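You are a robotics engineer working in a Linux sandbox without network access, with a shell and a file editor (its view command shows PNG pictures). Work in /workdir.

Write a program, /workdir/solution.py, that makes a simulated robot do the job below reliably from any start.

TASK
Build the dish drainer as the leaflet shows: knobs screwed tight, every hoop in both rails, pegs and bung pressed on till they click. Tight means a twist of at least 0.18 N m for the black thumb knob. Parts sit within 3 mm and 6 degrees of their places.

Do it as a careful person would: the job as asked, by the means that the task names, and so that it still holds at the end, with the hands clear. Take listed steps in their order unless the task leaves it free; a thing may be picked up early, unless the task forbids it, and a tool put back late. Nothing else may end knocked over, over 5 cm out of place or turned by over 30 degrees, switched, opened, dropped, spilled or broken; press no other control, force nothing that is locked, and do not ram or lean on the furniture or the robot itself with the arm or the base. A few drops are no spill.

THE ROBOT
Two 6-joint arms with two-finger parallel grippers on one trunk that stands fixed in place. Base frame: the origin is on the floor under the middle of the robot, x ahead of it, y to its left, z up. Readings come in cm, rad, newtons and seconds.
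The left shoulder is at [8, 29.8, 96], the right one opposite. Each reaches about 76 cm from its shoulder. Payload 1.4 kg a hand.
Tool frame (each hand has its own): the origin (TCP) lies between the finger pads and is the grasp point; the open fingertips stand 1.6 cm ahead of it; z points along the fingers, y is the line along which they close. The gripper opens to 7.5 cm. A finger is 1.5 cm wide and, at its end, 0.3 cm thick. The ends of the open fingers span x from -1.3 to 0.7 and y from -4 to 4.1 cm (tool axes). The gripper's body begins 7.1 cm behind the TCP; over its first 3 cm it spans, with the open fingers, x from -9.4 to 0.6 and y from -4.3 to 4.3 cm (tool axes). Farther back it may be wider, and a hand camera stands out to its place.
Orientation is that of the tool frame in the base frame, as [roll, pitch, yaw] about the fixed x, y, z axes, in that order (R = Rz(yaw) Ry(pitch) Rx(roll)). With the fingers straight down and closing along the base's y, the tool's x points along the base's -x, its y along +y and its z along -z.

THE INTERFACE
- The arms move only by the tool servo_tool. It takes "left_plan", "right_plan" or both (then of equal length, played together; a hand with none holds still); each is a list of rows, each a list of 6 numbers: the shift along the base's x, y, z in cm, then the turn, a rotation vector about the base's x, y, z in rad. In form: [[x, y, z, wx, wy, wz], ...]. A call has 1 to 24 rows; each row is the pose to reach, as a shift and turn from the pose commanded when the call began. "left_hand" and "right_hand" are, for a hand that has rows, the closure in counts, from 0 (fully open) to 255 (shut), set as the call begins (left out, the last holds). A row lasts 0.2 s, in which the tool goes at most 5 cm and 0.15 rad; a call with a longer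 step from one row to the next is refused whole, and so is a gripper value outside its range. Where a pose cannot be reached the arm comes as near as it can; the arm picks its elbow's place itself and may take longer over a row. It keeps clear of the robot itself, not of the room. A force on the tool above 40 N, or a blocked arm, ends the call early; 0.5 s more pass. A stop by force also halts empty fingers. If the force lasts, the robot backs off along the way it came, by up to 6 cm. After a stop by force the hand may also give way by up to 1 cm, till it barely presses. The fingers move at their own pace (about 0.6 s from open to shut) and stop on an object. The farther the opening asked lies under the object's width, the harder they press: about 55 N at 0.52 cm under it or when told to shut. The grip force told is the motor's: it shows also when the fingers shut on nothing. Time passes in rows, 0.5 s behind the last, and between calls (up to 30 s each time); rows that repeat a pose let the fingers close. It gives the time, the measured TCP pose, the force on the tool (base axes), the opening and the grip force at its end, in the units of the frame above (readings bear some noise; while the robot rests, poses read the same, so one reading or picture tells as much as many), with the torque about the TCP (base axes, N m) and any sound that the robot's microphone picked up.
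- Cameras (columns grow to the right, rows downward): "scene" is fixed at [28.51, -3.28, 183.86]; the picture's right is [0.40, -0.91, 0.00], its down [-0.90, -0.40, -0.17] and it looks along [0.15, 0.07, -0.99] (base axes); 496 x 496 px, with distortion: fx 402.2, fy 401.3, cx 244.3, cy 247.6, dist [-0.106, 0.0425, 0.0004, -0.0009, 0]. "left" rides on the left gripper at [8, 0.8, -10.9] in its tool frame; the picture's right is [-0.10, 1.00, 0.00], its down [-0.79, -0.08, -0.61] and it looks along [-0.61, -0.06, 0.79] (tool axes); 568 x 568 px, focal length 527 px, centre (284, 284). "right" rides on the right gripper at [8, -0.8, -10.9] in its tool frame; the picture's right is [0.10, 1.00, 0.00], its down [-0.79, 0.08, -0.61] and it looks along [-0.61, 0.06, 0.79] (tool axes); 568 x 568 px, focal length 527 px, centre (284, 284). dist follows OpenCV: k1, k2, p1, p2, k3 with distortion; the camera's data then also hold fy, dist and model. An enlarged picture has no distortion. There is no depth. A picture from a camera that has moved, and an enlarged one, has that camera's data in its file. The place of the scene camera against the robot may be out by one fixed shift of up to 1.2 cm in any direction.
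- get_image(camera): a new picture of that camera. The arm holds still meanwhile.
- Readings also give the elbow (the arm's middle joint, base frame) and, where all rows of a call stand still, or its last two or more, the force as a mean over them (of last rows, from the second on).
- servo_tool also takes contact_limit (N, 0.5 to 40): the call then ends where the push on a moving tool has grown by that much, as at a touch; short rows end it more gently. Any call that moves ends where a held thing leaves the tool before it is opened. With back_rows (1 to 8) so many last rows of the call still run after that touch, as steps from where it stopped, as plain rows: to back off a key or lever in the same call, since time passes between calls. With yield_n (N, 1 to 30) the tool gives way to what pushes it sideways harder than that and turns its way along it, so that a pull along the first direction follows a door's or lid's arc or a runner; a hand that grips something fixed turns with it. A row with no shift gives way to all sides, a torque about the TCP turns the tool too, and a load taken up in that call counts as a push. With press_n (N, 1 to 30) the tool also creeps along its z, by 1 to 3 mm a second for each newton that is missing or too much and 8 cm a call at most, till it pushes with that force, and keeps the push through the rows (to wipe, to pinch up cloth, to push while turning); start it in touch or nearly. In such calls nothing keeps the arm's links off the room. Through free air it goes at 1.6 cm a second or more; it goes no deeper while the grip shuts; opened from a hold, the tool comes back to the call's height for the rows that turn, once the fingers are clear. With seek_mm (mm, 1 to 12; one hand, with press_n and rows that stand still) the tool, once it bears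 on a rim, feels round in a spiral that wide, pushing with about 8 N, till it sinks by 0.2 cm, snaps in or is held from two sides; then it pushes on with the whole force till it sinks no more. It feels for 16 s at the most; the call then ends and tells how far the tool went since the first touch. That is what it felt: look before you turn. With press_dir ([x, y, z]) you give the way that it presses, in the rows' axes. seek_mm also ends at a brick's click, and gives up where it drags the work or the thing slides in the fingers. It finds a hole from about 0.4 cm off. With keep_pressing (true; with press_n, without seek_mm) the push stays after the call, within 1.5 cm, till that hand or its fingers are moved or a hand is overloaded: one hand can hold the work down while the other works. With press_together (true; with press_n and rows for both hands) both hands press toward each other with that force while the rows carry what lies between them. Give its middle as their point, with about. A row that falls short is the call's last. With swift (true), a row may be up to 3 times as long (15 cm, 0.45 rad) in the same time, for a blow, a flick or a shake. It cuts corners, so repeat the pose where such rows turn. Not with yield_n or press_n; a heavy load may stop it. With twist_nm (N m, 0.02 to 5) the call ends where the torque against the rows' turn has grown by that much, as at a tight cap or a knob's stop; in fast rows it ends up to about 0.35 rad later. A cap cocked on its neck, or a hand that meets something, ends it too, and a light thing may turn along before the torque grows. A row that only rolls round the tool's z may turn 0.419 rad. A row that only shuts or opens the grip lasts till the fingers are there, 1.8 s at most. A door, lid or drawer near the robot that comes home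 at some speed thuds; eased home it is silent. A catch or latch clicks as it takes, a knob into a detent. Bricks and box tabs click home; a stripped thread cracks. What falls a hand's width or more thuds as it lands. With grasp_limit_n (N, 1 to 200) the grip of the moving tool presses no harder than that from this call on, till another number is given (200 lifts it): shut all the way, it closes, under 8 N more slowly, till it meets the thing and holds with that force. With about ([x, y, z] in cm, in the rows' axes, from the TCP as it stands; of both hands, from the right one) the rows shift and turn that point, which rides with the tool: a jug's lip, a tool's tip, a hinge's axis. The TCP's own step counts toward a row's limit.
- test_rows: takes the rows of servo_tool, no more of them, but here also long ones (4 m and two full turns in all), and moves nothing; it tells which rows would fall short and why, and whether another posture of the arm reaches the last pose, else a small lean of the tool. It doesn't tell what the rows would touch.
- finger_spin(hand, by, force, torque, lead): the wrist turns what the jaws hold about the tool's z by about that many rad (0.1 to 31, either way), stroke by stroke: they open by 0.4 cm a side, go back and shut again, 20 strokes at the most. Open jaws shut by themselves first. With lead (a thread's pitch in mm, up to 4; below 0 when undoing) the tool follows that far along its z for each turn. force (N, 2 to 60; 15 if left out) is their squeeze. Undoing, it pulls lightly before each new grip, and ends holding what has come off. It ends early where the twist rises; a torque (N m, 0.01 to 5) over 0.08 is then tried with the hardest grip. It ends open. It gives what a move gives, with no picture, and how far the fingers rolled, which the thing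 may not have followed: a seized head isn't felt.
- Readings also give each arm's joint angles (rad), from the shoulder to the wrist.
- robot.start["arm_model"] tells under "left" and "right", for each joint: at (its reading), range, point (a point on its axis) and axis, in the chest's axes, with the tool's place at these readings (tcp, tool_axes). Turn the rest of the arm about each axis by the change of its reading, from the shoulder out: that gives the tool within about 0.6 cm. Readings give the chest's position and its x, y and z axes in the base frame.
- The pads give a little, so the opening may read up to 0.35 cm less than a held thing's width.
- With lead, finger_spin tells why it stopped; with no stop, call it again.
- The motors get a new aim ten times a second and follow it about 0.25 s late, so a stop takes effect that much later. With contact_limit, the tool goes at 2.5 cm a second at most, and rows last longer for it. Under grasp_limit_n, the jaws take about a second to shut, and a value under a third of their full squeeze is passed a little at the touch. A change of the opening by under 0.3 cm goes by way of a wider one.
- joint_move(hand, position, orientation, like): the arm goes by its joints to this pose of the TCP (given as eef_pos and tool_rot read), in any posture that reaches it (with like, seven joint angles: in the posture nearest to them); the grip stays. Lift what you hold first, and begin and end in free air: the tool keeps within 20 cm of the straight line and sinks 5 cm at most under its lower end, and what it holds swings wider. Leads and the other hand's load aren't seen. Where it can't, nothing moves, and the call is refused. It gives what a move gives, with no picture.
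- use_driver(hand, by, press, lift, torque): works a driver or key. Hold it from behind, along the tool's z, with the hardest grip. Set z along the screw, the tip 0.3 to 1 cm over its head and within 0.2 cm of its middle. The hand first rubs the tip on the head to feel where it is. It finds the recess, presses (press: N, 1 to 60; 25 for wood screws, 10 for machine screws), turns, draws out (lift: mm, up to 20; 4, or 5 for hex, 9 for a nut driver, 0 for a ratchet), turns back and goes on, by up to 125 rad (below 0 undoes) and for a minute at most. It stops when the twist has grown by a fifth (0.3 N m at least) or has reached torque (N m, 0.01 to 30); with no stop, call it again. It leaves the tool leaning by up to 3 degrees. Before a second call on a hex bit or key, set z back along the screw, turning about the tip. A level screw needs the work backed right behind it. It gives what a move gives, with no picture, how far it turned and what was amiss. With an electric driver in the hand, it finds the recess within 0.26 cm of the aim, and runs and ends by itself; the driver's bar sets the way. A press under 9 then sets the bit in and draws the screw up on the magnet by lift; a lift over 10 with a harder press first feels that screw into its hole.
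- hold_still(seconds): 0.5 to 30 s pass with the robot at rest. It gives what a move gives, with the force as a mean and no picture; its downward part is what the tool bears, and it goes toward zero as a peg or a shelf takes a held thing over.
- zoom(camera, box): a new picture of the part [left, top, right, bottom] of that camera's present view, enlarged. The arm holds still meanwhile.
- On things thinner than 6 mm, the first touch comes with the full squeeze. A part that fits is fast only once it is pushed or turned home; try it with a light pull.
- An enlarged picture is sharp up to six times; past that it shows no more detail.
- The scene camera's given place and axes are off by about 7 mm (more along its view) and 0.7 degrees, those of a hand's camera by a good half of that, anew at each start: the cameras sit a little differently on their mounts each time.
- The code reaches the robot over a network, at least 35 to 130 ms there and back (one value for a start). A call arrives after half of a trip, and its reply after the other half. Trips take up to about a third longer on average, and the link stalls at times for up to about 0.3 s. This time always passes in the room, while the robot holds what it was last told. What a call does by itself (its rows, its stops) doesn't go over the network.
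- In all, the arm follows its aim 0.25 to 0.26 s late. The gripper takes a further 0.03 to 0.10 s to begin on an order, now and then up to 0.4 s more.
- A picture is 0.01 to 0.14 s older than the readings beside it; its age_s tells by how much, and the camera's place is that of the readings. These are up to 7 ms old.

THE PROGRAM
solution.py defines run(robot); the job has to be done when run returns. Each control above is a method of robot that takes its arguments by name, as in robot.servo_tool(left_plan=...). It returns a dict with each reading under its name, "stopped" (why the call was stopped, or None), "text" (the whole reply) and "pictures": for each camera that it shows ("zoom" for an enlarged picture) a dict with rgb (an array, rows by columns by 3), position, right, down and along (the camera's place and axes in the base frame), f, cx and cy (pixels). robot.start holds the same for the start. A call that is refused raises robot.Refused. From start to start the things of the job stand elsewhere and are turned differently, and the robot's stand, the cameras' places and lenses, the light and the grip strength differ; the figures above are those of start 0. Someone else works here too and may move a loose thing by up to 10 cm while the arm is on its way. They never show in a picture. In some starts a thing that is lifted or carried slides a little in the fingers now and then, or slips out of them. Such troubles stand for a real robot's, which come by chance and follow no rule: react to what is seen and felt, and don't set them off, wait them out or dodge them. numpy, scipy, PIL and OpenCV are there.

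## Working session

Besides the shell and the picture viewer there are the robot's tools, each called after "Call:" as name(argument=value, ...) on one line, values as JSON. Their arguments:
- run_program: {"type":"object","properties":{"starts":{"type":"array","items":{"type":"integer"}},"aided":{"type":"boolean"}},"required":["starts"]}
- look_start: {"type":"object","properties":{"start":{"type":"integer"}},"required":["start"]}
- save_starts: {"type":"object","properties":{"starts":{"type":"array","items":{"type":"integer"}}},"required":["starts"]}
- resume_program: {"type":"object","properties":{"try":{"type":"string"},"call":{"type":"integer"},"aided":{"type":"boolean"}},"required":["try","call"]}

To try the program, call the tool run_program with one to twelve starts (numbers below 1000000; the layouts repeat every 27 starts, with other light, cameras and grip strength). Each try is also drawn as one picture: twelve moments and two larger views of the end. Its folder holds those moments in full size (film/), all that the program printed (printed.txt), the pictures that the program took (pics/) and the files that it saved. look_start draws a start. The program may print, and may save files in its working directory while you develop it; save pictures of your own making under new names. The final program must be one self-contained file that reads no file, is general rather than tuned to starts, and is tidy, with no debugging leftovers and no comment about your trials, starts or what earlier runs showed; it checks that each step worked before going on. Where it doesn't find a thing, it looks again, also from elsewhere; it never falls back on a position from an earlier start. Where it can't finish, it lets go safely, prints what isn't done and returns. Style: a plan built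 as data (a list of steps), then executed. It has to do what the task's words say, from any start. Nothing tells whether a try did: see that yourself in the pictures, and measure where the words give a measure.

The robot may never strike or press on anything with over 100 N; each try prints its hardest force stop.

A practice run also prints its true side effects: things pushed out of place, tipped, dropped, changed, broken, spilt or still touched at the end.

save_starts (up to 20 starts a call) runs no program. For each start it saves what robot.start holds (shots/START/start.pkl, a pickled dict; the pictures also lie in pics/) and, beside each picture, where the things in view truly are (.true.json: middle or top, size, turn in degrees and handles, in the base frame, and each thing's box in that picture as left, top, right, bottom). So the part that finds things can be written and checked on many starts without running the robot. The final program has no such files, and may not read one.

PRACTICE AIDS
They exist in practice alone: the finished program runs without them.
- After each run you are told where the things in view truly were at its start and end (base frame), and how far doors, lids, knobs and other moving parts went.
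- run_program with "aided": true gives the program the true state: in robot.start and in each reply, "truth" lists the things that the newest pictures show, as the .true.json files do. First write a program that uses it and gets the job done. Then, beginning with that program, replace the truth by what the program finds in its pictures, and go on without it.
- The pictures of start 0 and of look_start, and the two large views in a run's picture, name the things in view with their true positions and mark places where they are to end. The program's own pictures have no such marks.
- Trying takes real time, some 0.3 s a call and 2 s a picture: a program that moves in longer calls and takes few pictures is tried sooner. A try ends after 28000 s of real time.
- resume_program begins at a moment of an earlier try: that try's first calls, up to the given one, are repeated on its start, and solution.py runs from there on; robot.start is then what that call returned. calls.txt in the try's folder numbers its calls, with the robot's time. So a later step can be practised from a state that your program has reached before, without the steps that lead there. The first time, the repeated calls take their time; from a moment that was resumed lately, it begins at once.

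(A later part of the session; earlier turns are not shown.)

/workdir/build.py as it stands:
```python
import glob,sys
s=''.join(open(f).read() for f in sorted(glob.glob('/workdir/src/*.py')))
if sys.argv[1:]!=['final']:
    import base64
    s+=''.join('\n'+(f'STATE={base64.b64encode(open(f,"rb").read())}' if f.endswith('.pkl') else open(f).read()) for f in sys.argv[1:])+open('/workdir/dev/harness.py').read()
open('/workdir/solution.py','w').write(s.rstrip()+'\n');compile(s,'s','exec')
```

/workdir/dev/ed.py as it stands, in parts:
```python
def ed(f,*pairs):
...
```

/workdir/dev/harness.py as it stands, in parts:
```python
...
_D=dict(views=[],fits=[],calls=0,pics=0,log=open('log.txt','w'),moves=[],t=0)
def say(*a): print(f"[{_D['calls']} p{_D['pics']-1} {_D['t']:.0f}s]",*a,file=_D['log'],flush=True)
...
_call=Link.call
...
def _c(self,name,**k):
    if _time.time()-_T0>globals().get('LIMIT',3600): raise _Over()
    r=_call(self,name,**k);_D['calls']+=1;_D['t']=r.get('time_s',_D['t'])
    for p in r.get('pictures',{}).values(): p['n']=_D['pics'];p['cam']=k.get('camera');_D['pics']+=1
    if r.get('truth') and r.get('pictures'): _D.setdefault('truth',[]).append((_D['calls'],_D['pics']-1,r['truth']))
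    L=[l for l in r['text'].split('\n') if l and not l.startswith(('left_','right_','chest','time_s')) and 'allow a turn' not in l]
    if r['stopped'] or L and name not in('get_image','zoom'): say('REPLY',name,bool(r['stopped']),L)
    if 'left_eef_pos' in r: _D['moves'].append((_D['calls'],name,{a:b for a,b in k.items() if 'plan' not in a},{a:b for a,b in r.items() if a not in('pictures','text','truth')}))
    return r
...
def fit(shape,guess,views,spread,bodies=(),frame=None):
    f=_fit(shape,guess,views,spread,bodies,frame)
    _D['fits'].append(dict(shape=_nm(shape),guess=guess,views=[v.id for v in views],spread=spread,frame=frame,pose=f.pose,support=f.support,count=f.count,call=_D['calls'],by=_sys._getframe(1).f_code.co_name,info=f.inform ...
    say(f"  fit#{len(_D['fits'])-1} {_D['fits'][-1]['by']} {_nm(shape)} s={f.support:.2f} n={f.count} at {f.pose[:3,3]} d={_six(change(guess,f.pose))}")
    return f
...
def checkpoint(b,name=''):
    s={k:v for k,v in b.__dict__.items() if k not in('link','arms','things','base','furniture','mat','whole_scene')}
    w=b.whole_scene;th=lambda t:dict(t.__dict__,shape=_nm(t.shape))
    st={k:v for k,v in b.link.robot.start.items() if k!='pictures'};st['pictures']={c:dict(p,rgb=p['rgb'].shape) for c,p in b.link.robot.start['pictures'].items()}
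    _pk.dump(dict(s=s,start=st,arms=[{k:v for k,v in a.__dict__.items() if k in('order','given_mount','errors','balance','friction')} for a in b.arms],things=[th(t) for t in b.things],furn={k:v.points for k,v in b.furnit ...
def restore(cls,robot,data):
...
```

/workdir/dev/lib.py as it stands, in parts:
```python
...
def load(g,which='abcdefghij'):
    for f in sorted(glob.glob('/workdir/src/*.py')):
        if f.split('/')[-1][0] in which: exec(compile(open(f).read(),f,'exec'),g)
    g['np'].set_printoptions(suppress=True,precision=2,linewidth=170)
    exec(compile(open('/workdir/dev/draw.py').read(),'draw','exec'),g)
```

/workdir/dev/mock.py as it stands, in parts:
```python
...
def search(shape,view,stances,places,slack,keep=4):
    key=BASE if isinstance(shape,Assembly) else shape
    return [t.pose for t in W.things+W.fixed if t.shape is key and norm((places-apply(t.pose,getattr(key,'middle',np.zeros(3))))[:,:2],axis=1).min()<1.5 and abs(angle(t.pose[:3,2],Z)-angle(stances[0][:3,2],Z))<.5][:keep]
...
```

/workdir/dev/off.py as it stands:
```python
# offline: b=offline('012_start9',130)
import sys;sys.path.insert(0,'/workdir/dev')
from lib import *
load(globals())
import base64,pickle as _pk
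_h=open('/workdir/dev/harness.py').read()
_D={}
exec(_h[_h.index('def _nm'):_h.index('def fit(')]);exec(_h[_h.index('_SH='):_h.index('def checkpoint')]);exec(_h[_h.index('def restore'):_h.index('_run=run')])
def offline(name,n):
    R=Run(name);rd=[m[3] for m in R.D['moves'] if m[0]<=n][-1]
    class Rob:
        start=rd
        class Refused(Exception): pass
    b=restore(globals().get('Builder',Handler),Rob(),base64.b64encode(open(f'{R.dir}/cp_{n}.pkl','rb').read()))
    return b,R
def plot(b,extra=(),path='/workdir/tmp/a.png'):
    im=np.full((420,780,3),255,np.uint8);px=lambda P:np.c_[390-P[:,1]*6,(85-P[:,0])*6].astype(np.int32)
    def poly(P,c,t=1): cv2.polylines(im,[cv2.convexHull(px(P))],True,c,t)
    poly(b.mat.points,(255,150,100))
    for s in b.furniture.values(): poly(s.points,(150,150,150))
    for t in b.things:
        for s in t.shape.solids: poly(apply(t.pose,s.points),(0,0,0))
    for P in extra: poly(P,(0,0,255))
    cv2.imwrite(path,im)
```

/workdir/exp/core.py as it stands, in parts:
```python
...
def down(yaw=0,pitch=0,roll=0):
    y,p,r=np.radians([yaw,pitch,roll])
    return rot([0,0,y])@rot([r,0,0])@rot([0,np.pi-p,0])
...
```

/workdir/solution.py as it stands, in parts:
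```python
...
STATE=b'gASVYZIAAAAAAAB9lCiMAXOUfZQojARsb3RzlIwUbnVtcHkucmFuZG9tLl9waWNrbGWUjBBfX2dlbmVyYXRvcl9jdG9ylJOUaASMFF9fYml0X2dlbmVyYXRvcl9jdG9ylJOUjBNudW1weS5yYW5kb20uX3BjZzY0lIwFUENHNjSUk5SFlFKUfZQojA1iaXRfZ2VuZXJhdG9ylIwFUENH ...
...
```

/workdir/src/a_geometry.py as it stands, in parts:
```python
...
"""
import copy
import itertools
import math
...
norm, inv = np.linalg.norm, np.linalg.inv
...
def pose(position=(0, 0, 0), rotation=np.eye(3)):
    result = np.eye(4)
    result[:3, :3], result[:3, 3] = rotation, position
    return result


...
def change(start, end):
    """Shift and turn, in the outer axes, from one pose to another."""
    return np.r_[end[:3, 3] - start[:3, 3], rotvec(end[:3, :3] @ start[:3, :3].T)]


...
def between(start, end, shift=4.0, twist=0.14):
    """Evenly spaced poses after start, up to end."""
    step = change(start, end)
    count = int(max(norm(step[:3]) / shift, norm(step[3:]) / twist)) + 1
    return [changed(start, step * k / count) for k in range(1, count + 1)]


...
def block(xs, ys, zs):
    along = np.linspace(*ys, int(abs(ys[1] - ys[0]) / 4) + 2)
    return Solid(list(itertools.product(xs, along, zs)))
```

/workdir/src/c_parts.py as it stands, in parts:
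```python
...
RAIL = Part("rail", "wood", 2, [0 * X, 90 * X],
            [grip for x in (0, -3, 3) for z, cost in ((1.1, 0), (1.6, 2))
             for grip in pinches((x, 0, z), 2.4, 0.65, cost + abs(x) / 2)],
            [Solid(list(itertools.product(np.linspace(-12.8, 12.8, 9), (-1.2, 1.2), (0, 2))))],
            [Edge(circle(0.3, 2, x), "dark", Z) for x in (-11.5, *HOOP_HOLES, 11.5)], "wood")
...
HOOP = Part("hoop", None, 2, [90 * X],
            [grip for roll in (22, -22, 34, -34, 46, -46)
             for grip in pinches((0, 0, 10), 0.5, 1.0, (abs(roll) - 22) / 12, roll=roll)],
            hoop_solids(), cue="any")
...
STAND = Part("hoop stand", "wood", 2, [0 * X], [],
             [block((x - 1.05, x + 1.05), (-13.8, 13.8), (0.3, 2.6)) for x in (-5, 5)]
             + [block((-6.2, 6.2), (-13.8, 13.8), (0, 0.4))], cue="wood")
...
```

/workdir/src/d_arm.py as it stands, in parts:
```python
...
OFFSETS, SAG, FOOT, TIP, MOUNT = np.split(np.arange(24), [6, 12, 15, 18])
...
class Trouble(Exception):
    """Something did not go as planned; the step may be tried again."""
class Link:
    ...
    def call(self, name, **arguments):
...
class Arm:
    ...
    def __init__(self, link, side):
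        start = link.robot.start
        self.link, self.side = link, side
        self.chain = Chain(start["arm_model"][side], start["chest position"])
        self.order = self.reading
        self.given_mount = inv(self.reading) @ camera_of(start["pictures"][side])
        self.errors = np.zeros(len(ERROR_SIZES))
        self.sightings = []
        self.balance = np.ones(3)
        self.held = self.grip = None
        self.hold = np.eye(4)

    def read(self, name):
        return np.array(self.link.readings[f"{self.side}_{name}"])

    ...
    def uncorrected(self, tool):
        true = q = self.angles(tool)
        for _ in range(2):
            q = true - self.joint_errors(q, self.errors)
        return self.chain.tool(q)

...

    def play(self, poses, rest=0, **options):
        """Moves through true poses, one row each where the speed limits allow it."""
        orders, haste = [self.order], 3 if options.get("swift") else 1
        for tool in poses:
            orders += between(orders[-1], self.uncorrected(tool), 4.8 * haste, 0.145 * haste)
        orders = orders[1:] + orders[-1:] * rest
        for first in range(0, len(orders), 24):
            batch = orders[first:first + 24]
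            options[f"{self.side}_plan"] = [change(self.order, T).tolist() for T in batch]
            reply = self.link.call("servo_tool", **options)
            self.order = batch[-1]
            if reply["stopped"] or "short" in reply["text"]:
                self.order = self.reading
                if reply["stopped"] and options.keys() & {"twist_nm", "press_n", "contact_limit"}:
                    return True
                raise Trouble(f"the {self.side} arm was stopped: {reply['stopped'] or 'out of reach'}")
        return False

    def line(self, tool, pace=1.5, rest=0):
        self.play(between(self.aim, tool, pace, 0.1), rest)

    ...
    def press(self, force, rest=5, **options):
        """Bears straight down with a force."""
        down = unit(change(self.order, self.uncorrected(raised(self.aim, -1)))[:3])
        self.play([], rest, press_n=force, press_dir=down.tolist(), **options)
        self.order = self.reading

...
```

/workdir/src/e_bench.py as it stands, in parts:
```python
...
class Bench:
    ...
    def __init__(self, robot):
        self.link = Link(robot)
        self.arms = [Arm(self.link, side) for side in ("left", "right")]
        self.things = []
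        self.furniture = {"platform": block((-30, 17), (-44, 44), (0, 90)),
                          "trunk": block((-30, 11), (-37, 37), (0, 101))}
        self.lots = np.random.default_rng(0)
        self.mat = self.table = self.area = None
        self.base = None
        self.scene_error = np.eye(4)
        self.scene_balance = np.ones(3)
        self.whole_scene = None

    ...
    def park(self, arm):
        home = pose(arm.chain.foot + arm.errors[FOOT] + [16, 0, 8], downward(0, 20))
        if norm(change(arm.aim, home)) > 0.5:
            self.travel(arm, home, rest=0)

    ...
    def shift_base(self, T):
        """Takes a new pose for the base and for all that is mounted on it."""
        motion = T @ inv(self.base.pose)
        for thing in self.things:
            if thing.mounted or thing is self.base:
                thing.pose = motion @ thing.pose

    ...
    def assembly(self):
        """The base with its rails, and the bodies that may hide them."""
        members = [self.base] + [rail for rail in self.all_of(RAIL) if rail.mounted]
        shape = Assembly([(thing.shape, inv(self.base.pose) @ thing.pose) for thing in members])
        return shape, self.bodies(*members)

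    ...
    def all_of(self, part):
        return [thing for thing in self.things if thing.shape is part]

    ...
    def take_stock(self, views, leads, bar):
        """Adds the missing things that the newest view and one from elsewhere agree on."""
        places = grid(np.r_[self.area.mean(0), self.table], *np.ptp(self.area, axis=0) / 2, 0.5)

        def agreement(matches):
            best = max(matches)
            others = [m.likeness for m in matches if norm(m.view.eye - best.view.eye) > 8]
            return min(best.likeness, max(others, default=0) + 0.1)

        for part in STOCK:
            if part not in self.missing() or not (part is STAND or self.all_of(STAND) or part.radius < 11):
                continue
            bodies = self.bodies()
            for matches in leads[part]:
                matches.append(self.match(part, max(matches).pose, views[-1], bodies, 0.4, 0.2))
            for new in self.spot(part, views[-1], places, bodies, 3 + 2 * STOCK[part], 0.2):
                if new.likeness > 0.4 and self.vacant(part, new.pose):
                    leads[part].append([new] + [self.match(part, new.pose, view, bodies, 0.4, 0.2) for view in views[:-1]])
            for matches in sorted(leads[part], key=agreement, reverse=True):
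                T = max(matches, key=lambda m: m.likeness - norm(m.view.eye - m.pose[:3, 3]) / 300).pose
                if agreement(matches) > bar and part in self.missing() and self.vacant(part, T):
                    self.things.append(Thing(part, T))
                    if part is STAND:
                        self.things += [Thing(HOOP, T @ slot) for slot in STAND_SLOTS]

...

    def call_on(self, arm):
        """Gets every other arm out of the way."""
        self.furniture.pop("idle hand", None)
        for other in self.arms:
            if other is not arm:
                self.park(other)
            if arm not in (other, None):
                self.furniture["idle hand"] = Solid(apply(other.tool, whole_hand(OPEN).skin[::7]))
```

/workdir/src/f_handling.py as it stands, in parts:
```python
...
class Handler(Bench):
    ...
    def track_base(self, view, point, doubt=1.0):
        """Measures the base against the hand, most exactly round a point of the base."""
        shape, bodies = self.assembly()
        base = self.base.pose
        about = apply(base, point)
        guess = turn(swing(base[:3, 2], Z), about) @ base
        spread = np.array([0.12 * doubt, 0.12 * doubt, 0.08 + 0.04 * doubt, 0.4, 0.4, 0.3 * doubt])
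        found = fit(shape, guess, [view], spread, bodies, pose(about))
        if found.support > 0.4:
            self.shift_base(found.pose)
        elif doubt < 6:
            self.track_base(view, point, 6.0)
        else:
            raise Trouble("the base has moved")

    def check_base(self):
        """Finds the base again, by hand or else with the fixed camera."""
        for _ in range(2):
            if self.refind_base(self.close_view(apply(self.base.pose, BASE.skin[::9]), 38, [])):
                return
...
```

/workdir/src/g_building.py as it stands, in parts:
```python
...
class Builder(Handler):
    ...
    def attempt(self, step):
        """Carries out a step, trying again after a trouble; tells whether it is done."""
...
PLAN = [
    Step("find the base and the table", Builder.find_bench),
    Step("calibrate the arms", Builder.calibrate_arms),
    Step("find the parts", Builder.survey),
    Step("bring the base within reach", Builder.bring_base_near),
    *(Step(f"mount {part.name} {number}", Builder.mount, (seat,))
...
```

```bash
cd /workdir && cat dev/ed.py && python - <<'E'
exec(open('dev/ed.py').read())
ed('f',('        spread = np.array([0.12 * doubt','            raise Trouble("the base has moved")\n'),
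'''        spread = np.array([0.12 * doubt, 0.12 * doubt, 0.08 + 0.04 * doubt, 0.4, 0.4, 0.3 * doubt])
        frame = pose(about, guess[:3, :3])
        found = fit(shape, guess, [view], spread, bodies, frame)
        if found.support < 0.7:
            others = [fit(shape, guess @ pose(Y * along), [view], (0.6, 0.25, *spread[2:5], 2), bodies, frame)
                      for along in (-1.5, -1, -0.5, 0, 0.5, 1, 1.5)]
            other = fit(shape, max(others, key=lambda each: each.support).pose, [view], spread, bodies, frame)
            if other.support > found.support + 0.04:
                found = other
        if found.support < 0.35:
            raise Trouble("the base has moved")
        self.shift_base(found.pose)
''')
ed('e','''        """The base with its rails, and the bodies that may hide them."""
        members = [self.base] + [rail for rail in self.all_of(RAIL) if rail.mounted]
''','''        """The base with its rails, and the bodies that may hide them."""
        members = [self.base] + [rail for rail in self.all_of(RAIL) if rail.mounted]
''')
E
python dev/t_track.py v
```

```text
def ed(f,*pairs):
    import glob
    p=glob.glob(f'/workdir/src/{f}_*.py')[0] if len(f)==1 else '/workdir/'+f;s=open(p).read()
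    for a,b in zip(pairs[::2],pairs[1::2]):
        if isinstance(a,tuple):
            i=s.index(a[0]);j=s.index(a[1],i+1) if a[1] else len(s);s=s[:i]+b+s[j:]
        else:
            assert s.count(a)==1,(s.count(a),a);s=s.replace(a,b)
    open(p,'w').write(s)Traceback (most recent call last):
  File "/workdir/dev/t_track.py", line 1, in <module>
    exec(open('/workdir/dev/off.py').read())
    ~~~~^^^^^^^^^^^^^^^^^^^^^^^^^^^^^^^^^^^^
  File "<string>", line 4, in <module>
  File "/workdir/dev/lib.py", line 5, in load
    if f.split('/')[-1][0] in which: exec(compile(open(f).read(),f,'exec'),g)
                                          ~~~~~~~^^^^^^^^^^^^^^^^^^^^^^^^^
  File "/workdir/src/f_handling.py", line 335
    raise Trouble("the base has moved")
IndentationError: unexpected indent
```

```bash
cd /workdir && python - <<'E'
exec(open('dev/ed.py').read())
ed('f','''        self.shift_base(found.pose)
            raise Trouble("the base has moved")
''','''        self.shift_base(found.pose)
''')
E
python dev/t_track.py v
```

```text
0 1237 [] [0.03 0.11 0.13 2.63 0.74 0.24]
0 1288 railc [0.01 1.08 0.92 0.24 0.89 0.24]
0 1556 knobh [0.37 0.12 0.   0.01 0.34 0.5 ]
0 1564 knobh [0.37 0.01 0.01 0.07 0.35 0.61]
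2 1680 knobh [0.81 0.04 0.01 0.25 0.06 0.32]
5 1120 railc [0.04 0.44 1.79 1.89 0.68 0.25]
5 1165 railc [0.01 0.36 0.52 1.3  0.91 0.03]
5 1262 knobh [0.93 0.02 0.04 0.04 0.12 0.3 ]
5 1569 knobh [0.   0.02 0.01 9.   0.55 0.53]
7 1107 [] [0.03 0.39 0.42 0.39 0.61 0.22]
7 1158 railc [0.05 0.16 0.73 2.16 0.72 0.24]
7 1203 railc [0.04 1.42 2.05 2.77 0.86 0.27]
7 1410 knobh [0.87 0.02 0.02 0.01 0.11 0.53]
7 1418 knobh [0.83 0.01 9.   0.02 0.17 0.51]
7 1426 knobh [0.57 0.03 0.01 0.01 0.27 0.54]
7 1434 knobh [0.45 0.04 0.31 0.13 0.28 0.74]
7 1442 knobh [0.83 0.03 0.   0.02 0.16 0.56]
7 1450 knobh [0.52 0.05 0.02 0.03 0.28 0.52]
7 1458 knobh [0.53 0.03 0.04 0.01 0.27 0.5 ]
7 1466 knobh [0.55 0.02 0.04 0.01 0.29 0.52]
7 1474 knobh [0.54 0.01 0.02 0.02 0.28 0.51]
7 1482 knobh [0.63 0.01 0.02 0.   0.26 0.52]
7 1490 knobh [0.56 0.01 0.01 0.   0.18 0.53]
7 1498 knobh [0.52 0.04 0.03 0.01 0.27 0.52]
7 1506 knobh [0.58 0.03 0.   0.01 0.19 0.54]
7 1514 knobh [0.51 0.05 0.01 0.01 0.27 0.6 ]
7 1522 knobh [0.52 0.04 0.01 0.01 0.29 0.51]
7 1530 knobh [0.46 0.01 0.16 0.14 0.25 0.66]
7 1538 knobh [0.52 0.03 0.03 0.01 0.28 0.5 ]
8 1117 railc [0.02 0.24 1.49 0.51 0.84 0.22]
8 1162 railc [0.01 0.03 2.97 0.01 0.62 0.4 ]
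8 1232 knobh [0.63 0.03 0.   0.01 0.12 0.24]
8 1240 knobh [0.64 0.   0.   0.   0.13 0.26]
8 1248 knobh [0.63 0.   0.   0.   0.12 0.26]
13 1318 railc [0.08 0.4  1.24 1.24 0.76 0.25]
13 1524 knobh [0.36 0.07 0.02 0.03 0.31 0.52]
13 1532 knobh [0.31 0.02 0.01 0.01 0.36 0.6 ]
13 1540 knobh [0.3  0.02 0.01 0.01 0.36 0.55]
13 1548 knobh [0.33 0.01 0.01 0.01 0.36 0.55]
13 1556 knobh [0.31 0.01 0.02 0.01 0.37 0.54]
16 1114 railc [0.03 1.57 0.78 1.   0.81 0.24]
16 1159 railc [0.05 1.48 0.78 0.34 0.85 0.28]
164 [0.18 0.05 0.08 0.07] [0.01 0.02 0.01 0.01 0.66 0.4 ] [0.11 0.28 0.66]
```

```bash
cd /workdir && cat > dev/drift.py <<'E'
import sys,pickle,numpy as np,re
for name in sys.argv[1:]:
    D=pickle.load(open(f'/workdir/runs/{name}/log.pkl','rb'));B=[]
    for c,p,T in D['truth']:
        for t in (T if isinstance(T,list) else sum(T.values(),[])):
            if 'base' in t['name']: B.append((c,t['centre'][:2],t['yaw']))
    L=open(f'/workdir/runs/{name}/log.txt').read();o=[]
    for n,t,s in re.findall(r'\[(\d+) p\d+ (\d+)s\] ===== (?:mount|take the) (.*)',L):
        if re.search(r'knob|1|hands',s): b=[b for b in B if b[0]<=int(n)][-1];o.append(f"{s[0]}{s[-1]}@{t}:{b[1][0]},{b[1][1]},{b[2]+90:.0f}")
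    print(name[4:],' '.join(o))
E
python dev/drift.py 024_start{0,2,5,7,8,13,16}; for s in 0 5 13 16; do grep -E "PULL_BASE" runs/024_start$s/log.txt | tr -s ' ' | tr '\n' ' '; grep refind runs/024_start$s/log.txt | head -1; echo; done
```

```text
start0 r1@525:41.3,11.8,-3 k1@615:41.3,11.8,-3 k2@817:41.3,11.9,-3 k3@1054:41.4,11.9,-3 k4@1257:41.8,11.7,-2 b1@1490:41.6,11.4,-3 h1@1528:41.6,11.4,-3 hy@1590:41.6,11.4,-3
start2 r1@644:43.9,-6.5,-2 k1@739:43.9,-6.5,-2 k2@1114:44.9,-6.7,-5 k3@1467:45.6,-6.4,-7 hy@1770:45.6,-6.4,-7
start5 r1@517:38.4,-1.3,-3 k1@613:38.4,-1.3,-3 k2@962:39.8,-1.0,-7 k3@1181:39.9,-0.8,-7 k4@1730:40.6,-0.5,-5 b1@1987:40.6,-0.5,-5 h1@2064:40.6,-0.5,-5 hy@2127:40.6,-0.5,-5
start7 r1@447:42.5,-2.5,0 k1@544:42.5,-2.5,0 k2@747:42.8,-2.5,-1 k3@944:43.1,-2.3,-1 k4@1355:43.9,-2.0,1 hy@1600:44.0,-2.1,1
start8 r1@485:39.2,0.7,0 k1@605:39.3,0.7,0 k2@822:39.6,0.6,-1 hy@1288:39.4,0.6,0
start13 r1@471:41.0,-1.3,-3 k1@572:41.0,-1.3,-3 k2@846:41.4,-1.2,-4 k3@1049:41.5,-1.2,-4 k4@1231:42.0,-1.0,-3 b1@1410:41.7,-1.0,-4 h1@1449:41.7,-1.0,-4 hy@1517:41.7,-1.0,-4
start16 r1@548:42.2,-4.0,1 k1@639:42.2,-4.0,1 k2@836:42.4,-4.0,0 k3@1123:42.8,-4.0,0 k4@1310:43.1,-3.8,1 b1@1529:42.8,-3.8,0 h1@1572:42.8,-3.8,0 hy@1640:42.8,-3.8,0
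[181 p57 453s] PULL_BASE [37.52 13.14 72.73] [199 p59 492s] PULL_BASE [38.92 14.39 72.73] [199 p59 492s]   fit#1238 refind_base Assembly s=0.78 n=314 at [39.95 12.35 72.81] d=[-0.37  0.17  0.08 -0.2   0.09  0.75]

[184 p57 447s] PULL_BASE [36.41 -2.12 74.61] [201 p59 486s] PULL_BASE [37.36 -4.15 74.61] [201 p59 486s]   fit#1071 refind_base Assembly s=0.68 n=457 at [37.36 -2.15 74.58] d=[ 0.16 -0.1  -0.03  0.17  0.05 -0.41]

[174 p56 428s] PULL_BASE [40.72 -0.31 74.74] [194 p58 471s]   fit#1224 refind_base Assembly s=0.62 n=455 at [41.43 -0.8  74.77] d=[-0.24  0.03  0.03  0.22  0.12  0.16]

[201 p62 479s] PULL_BASE [40.16 -3.47 72.88] [217 p64 514s] PULL_BASE [39.91 -3.34 72.88] [217 p64 514s]   fit#1064 refind_base Assembly s=0.65 n=353 at [42.91 -2.34 72.75] d=[ 0.11  0.19 -0.13 -0.13 -0.01  0.33]
```

```bash
cd /workdir && python - <<'E'
exec(open('dev/ed.py').read())
ed('d','''        self.order = self.reading
        self.given_mount''','''        self.order, self.adrift = self.reading, True
        self.given_mount''',
('    def play(self','    def line(self'),'''    def renew_order(self):
        """A stop leaves the robot with an order of its own; this sets a known one."""
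        reading = self.reading
        with contextlib.suppress(Trouble):
            self.link.call("joint_move", hand=self.side, position=self.read("eef_pos").tolist(),
                           orientation=self.read("tool_rot").tolist(), like=self.read("joint angles").tolist())
            self.order, self.adrift = reading, False

    def play(self, poses, rest=0, **options):
        """Moves through true poses, a row each if the speed limits allow; tells of a wanted stop."""
        if self.adrift and poses:
            self.renew_order()
        orders, haste = [self.order], 3 if options.get("swift") else 1
        for tool in poses:
            orders += between(orders[-1], self.uncorrected(tool), 4.8 * haste, 0.145 * haste)
        orders = orders[1:] + orders[-1:] * rest
        for first in range(0, len(orders), 24):
            batch = orders[first:first + 24]
            options[f"{self.side}_plan"] = [change(self.order, T).tolist() for T in batch]
            reply = self.link.call("servo_tool", **options)
            self.order = batch[-1]
            if reply["stopped"] or "short" in reply["text"]:
                self.order, self.adrift = self.reading, True
                if reply["stopped"] and options.keys() & {"twist_nm", "press_n", "contact_limit"}:
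                    return True
                if poses or reply["stopped"]:
                    raise Trouble(f"the {self.side} arm was stopped: {reply['stopped'] or 'out of reach'}")
        return False

''','''press_dir=down.tolist(), **options)
        self.order = self.reading''','''press_dir=down.tolist(), **options)
        self.order, self.adrift = self.reading, True''')
ed('a','import copy\n','import contextlib\nimport copy\n')
ed('e','block((-30, 11), (-37, 37), (0, 101))','block((-30, 13), (-37, 37), (0, 101))',
'not (part is STAND or self.all_of(STAND) or part.radius < 11)','(part in (RAIL, HOOP) and not self.all_of(STAND))',
('    def call_on',None),'''    def call_on(self, arm):
        """Gets every other arm out of the way, first the one that has been at work."""
        if self.at_work not in (arm, None):
            self.park(self.at_work)
        self.furniture.pop("idle arm", None)
        self.at_work = None
        for other in self.arms:
            if other is not arm:
                self.park(other)
            if arm not in (other, None):
                y = other.chain.foot[1] + other.errors[FOOT][1]
                self.furniture["idle arm"] = block((-15, 36), (y - 12.5, y + 12.5), (100, 140))
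        self.at_work = arm


''','''        self.things = []
        self.furniture = {''','''        self.at_work = None
        self.things = []
        self.furniture = {''')
ed('dev/harness.py',"if k not in('link','arms',","if k not in('at_work','link','arms',",
"if k in('order','given_mount'","if k in('adrift','order','given_mount'",
"    r=_call(self,name,**k);","""    try: r=_call(self,name,**k)
    except Trouble as e: say('REFUSED',e);raise
    if name=='joint_move' and (r['time_s']-_D['t']>1.6 or norm(np.subtract(k['position'],r[k['hand']+'_eef_pos']))>.25): say('JM',r['time_s']-_D['t'],np.subtract(r[k['hand']+'_eef_pos'],k['position']))
    """)
E
cat > exp/x11.py <<'E'
LIMIT=900
def run(robot):
    b=restore(Builder,robot,STATE);b.furniture.pop('idle hand',0)
    for step in PLAN[11:]:
        if not b.attempt(step): break
E
python build.py exp/x11.py runs/024_start0/cp_757.pkl
```

```text
(no output)
```

Call:
resume_program(try="024_start0", call=757, aided=true)

```text
start 0: the program ran to its end; ended at 2043 s after 288 calls; force stops 0; side effects: none; picture: runs/027_start0/film.png
truly, at the start (base frame, cm): drainer base middle [57.0, 11.0, 76.5], turned -90.0 degrees; beech rail middle [31.1, 25.7, 75.0], turned 91.0 degrees; beech rail middle [41.0, 13.6, 75.7], turned 106.0 degrees; wire hoop middle [39.8, 42.0, 80.2], turned -90.0 degrees; wire hoop middle [44.4, 42.0, 80.2], turned -90.0 degrees; wire hoop middle [49.0, 42.0, 80.2], turned -90.0 degrees; wire hoop middle [53.6, 42.0, 80.2], turned -90.0 degrees; wire hoop middle [58.2, 42.0, 80.2], turned -90.0 degrees; wire hoop middle [62.8, 42.0, 80.2], turned -90.0 degrees; cutlery cup middle [60.5, -24.4, 78.7], turned -116.0 degrees; cutlery divider middle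 [48.7, -37.4, 78.9], turned 144.0 degrees; black thumb knob middle [44.8, -13.2, 75.6], turned -120.0 degrees; black thumb knob middle [34.0, -15.4, 75.6], turned 89.0 degrees; black thumb knob middle [56.9, -31.3, 75.0], turned -179.0 degrees; black thumb knob middle [38.8, -19.2, 75.6], turned 41.0 degrees; glass peg middle [33.9, -24.7, 79.4], turned 9.0 degrees
truly, at the end (base frame, cm): drainer base middle [41.6, 11.4, 76.5], turned -93.0 degrees; beech rail middle [36.8, 17.2, 76.3], turned 87.0 degrees; beech rail middle [46.8, 16.7, 76.3], turned 87.0 degrees; wire hoop middle [41.5, 9.5, 80.4], turned 178.0 degrees; wire hoop middle [41.6, 12.5, 80.4], turned 178.0 degrees; wire hoop middle [41.8, 15.4, 80.4], turned 178.0 degrees; wire hoop middle [41.9, 18.5, 80.4], turned 177.0 degrees; wire hoop middle [42.0, 21.6, 80.4], turned 177.0 degrees; wire hoop middle [42.1, 24.5, 80.4], turned 178.0 degrees; cutlery cup middle [46.0, -3.4, 79.3], turned -100.0 degrees; cutlery divider middle [46.0, -3.4, 80.6], turned 177.0 degrees; black thumb knob middle [37.4, 28.6, 78.2], turned -147.0 degrees; black thumb knob middle [47.3, 28.2, 78.2], turned -120.0 degrees; black thumb knob middle [36.3, 5.7, 78.2], turned -74.0 degrees; black thumb knob middle [46.3, 5.2, 78.2], turned 97.0 degrees; glass peg middle [41.0, 0.6, 80.0], turned 33.0 degrees
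calls 1045 pics 78 sim 2043.3 real 464 cpu 30
```

```bash
cd /workdir; grep -E "ready|enter|=====|TROUBLE|JM|REFUS" runs/027_start0/log.txt | tr -s ' ' | cut -c1-170 | head -70
```

```text
[757 p-1 0s] ===== mount hoop 1
[757 p-1 0s] JM 1528.8 [-0.01 -0.01 -0.05]
[777 p4 1565s] ready [-0.1 -0.07 2.48 -0.1 -0.09 2.49]
[778 p4 1567s] enter True [-0.13 -0. 1.38 -0.13 0. 1.39] hold [-0.14 -0.23 0.15 1.35 -0.38 0.11] F [0.7 0.5 2.6] -0.01 
[785 p6 1576s] ===== mount hoop 2
[802 p11 1610s] ready [0.03 0.32 2.42 0.03 0.28 2.4 ]
[803 p11 1611s] enter True [-0.05 0.11 1.42 -0.05 0.1 1.42] hold [-0.15 -0.02 0.21 0.07 -0.07 0.09] F [-0.3 -0.3 2.2] 0.04 
[810 p13 1620s] ===== mount hoop 3
[827 p18 1652s] ready [ 0.03 -0.12 2.43 0.03 -0.13 2.43]
[828 p18 1653s] enter True [-0.11 0.07 1.37 -0.11 0.04 1.38] hold [-0.17 -0.27 0.18 1.62 -0.19 0.11] F [-0.7 0.9 2.5] -0.01 
[835 p20 1663s] ===== mount hoop 4
[852 p25 1696s] ready [-0.09 -0.02 2.41 -0.09 -0.06 2.44]
[853 p25 1698s] enter True [-0.08 0.11 1.37 -0.08 0.08 1.42] hold [ 0.04 -0.23 0.28 1.35 0.15 0.09] F [-0.7 0.9 3.5] 0.0 
[860 p27 1706s] ===== mount hoop 5
[877 p32 1738s] ready [-0.04 0.38 2.35 -0.04 0.34 2.35]
[878 p32 1740s] enter True [-0.09 0.1 1.35 -0.09 0.07 1.34] hold [-0.22 -0.1 0.22 0.57 -0.52 0.06] F [-1.3 0.5 2.2] 0.07 
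[885 p34 1748s] ===== mount hoop 6
[901 p39 1778s] ready [-0.15 -0.16 2.45 -0.15 -0.14 2.45]
[902 p39 1779s] enter True [-0.12 -0. 1.4 -0.12 0.03 1.4 ] hold [-0.22 -0.24 0.33 1.37 -0.81 -0.06] F [0.4 1.9 3.1] -0.06 
[909 p41 1788s] ===== mount cup 1
[926 p46 1820s] ready [-0.22 0.04 1.56]
[927 p46 1822s] enter True [-0.11 0.04 0.57] hold [-0.19 -0.02 -0.02 0.1 -0.13 -0.04] F [ 0. -0.3 2.8] 0.07 
[934 p48 1830s] ===== mount divider 1
[950 p53 1857s] ready [-0.35 -0.09 7.8 ]
[951 p53 1859s] enter True [-0.12 0.03 6.83] hold [-0.09 0. 0.11 -0.01 -0.39 0.01] F [8. 6.4 2.2] 0.04 
[958 p55 1871s] ===== mount peg 1
[974 p60 1901s] ready [-0.12 0.13 1.72]
[975 p60 1906s] enter True [ 0.05 0.13 -0.19] hold [-0.17 0.02 0.08 -0.07 -0.57 0.01] F [-0.1 -0.5 6.2] 0.01 snap
[979 p61 1911s] ===== mount peg 2
[1013 p70 1982s] ready [ 0.21 -0.05 1.88]
[1014 p70 1987s] enter True [ 0.1 0.09 -0.3 ] hold [-0.17 0. 0.21 -0.02 -0.47 -0. ] F [ 4.5 -6.5 5.9] -0.02 snap
[1018 p71 1992s] ===== mount peg 3
[1035 p76 2023s] ready [-0.02 -0.1 1.86]
[1036 p76 2028s] enter True [ 0.09 0.08 -0.23] hold [ 0.09 0.03 0.14 -0.1 -0.09 0.03] F [3.5 3.8 6.8] -0.01 snap
[1040 p77 2033s] ===== take the hands away
```

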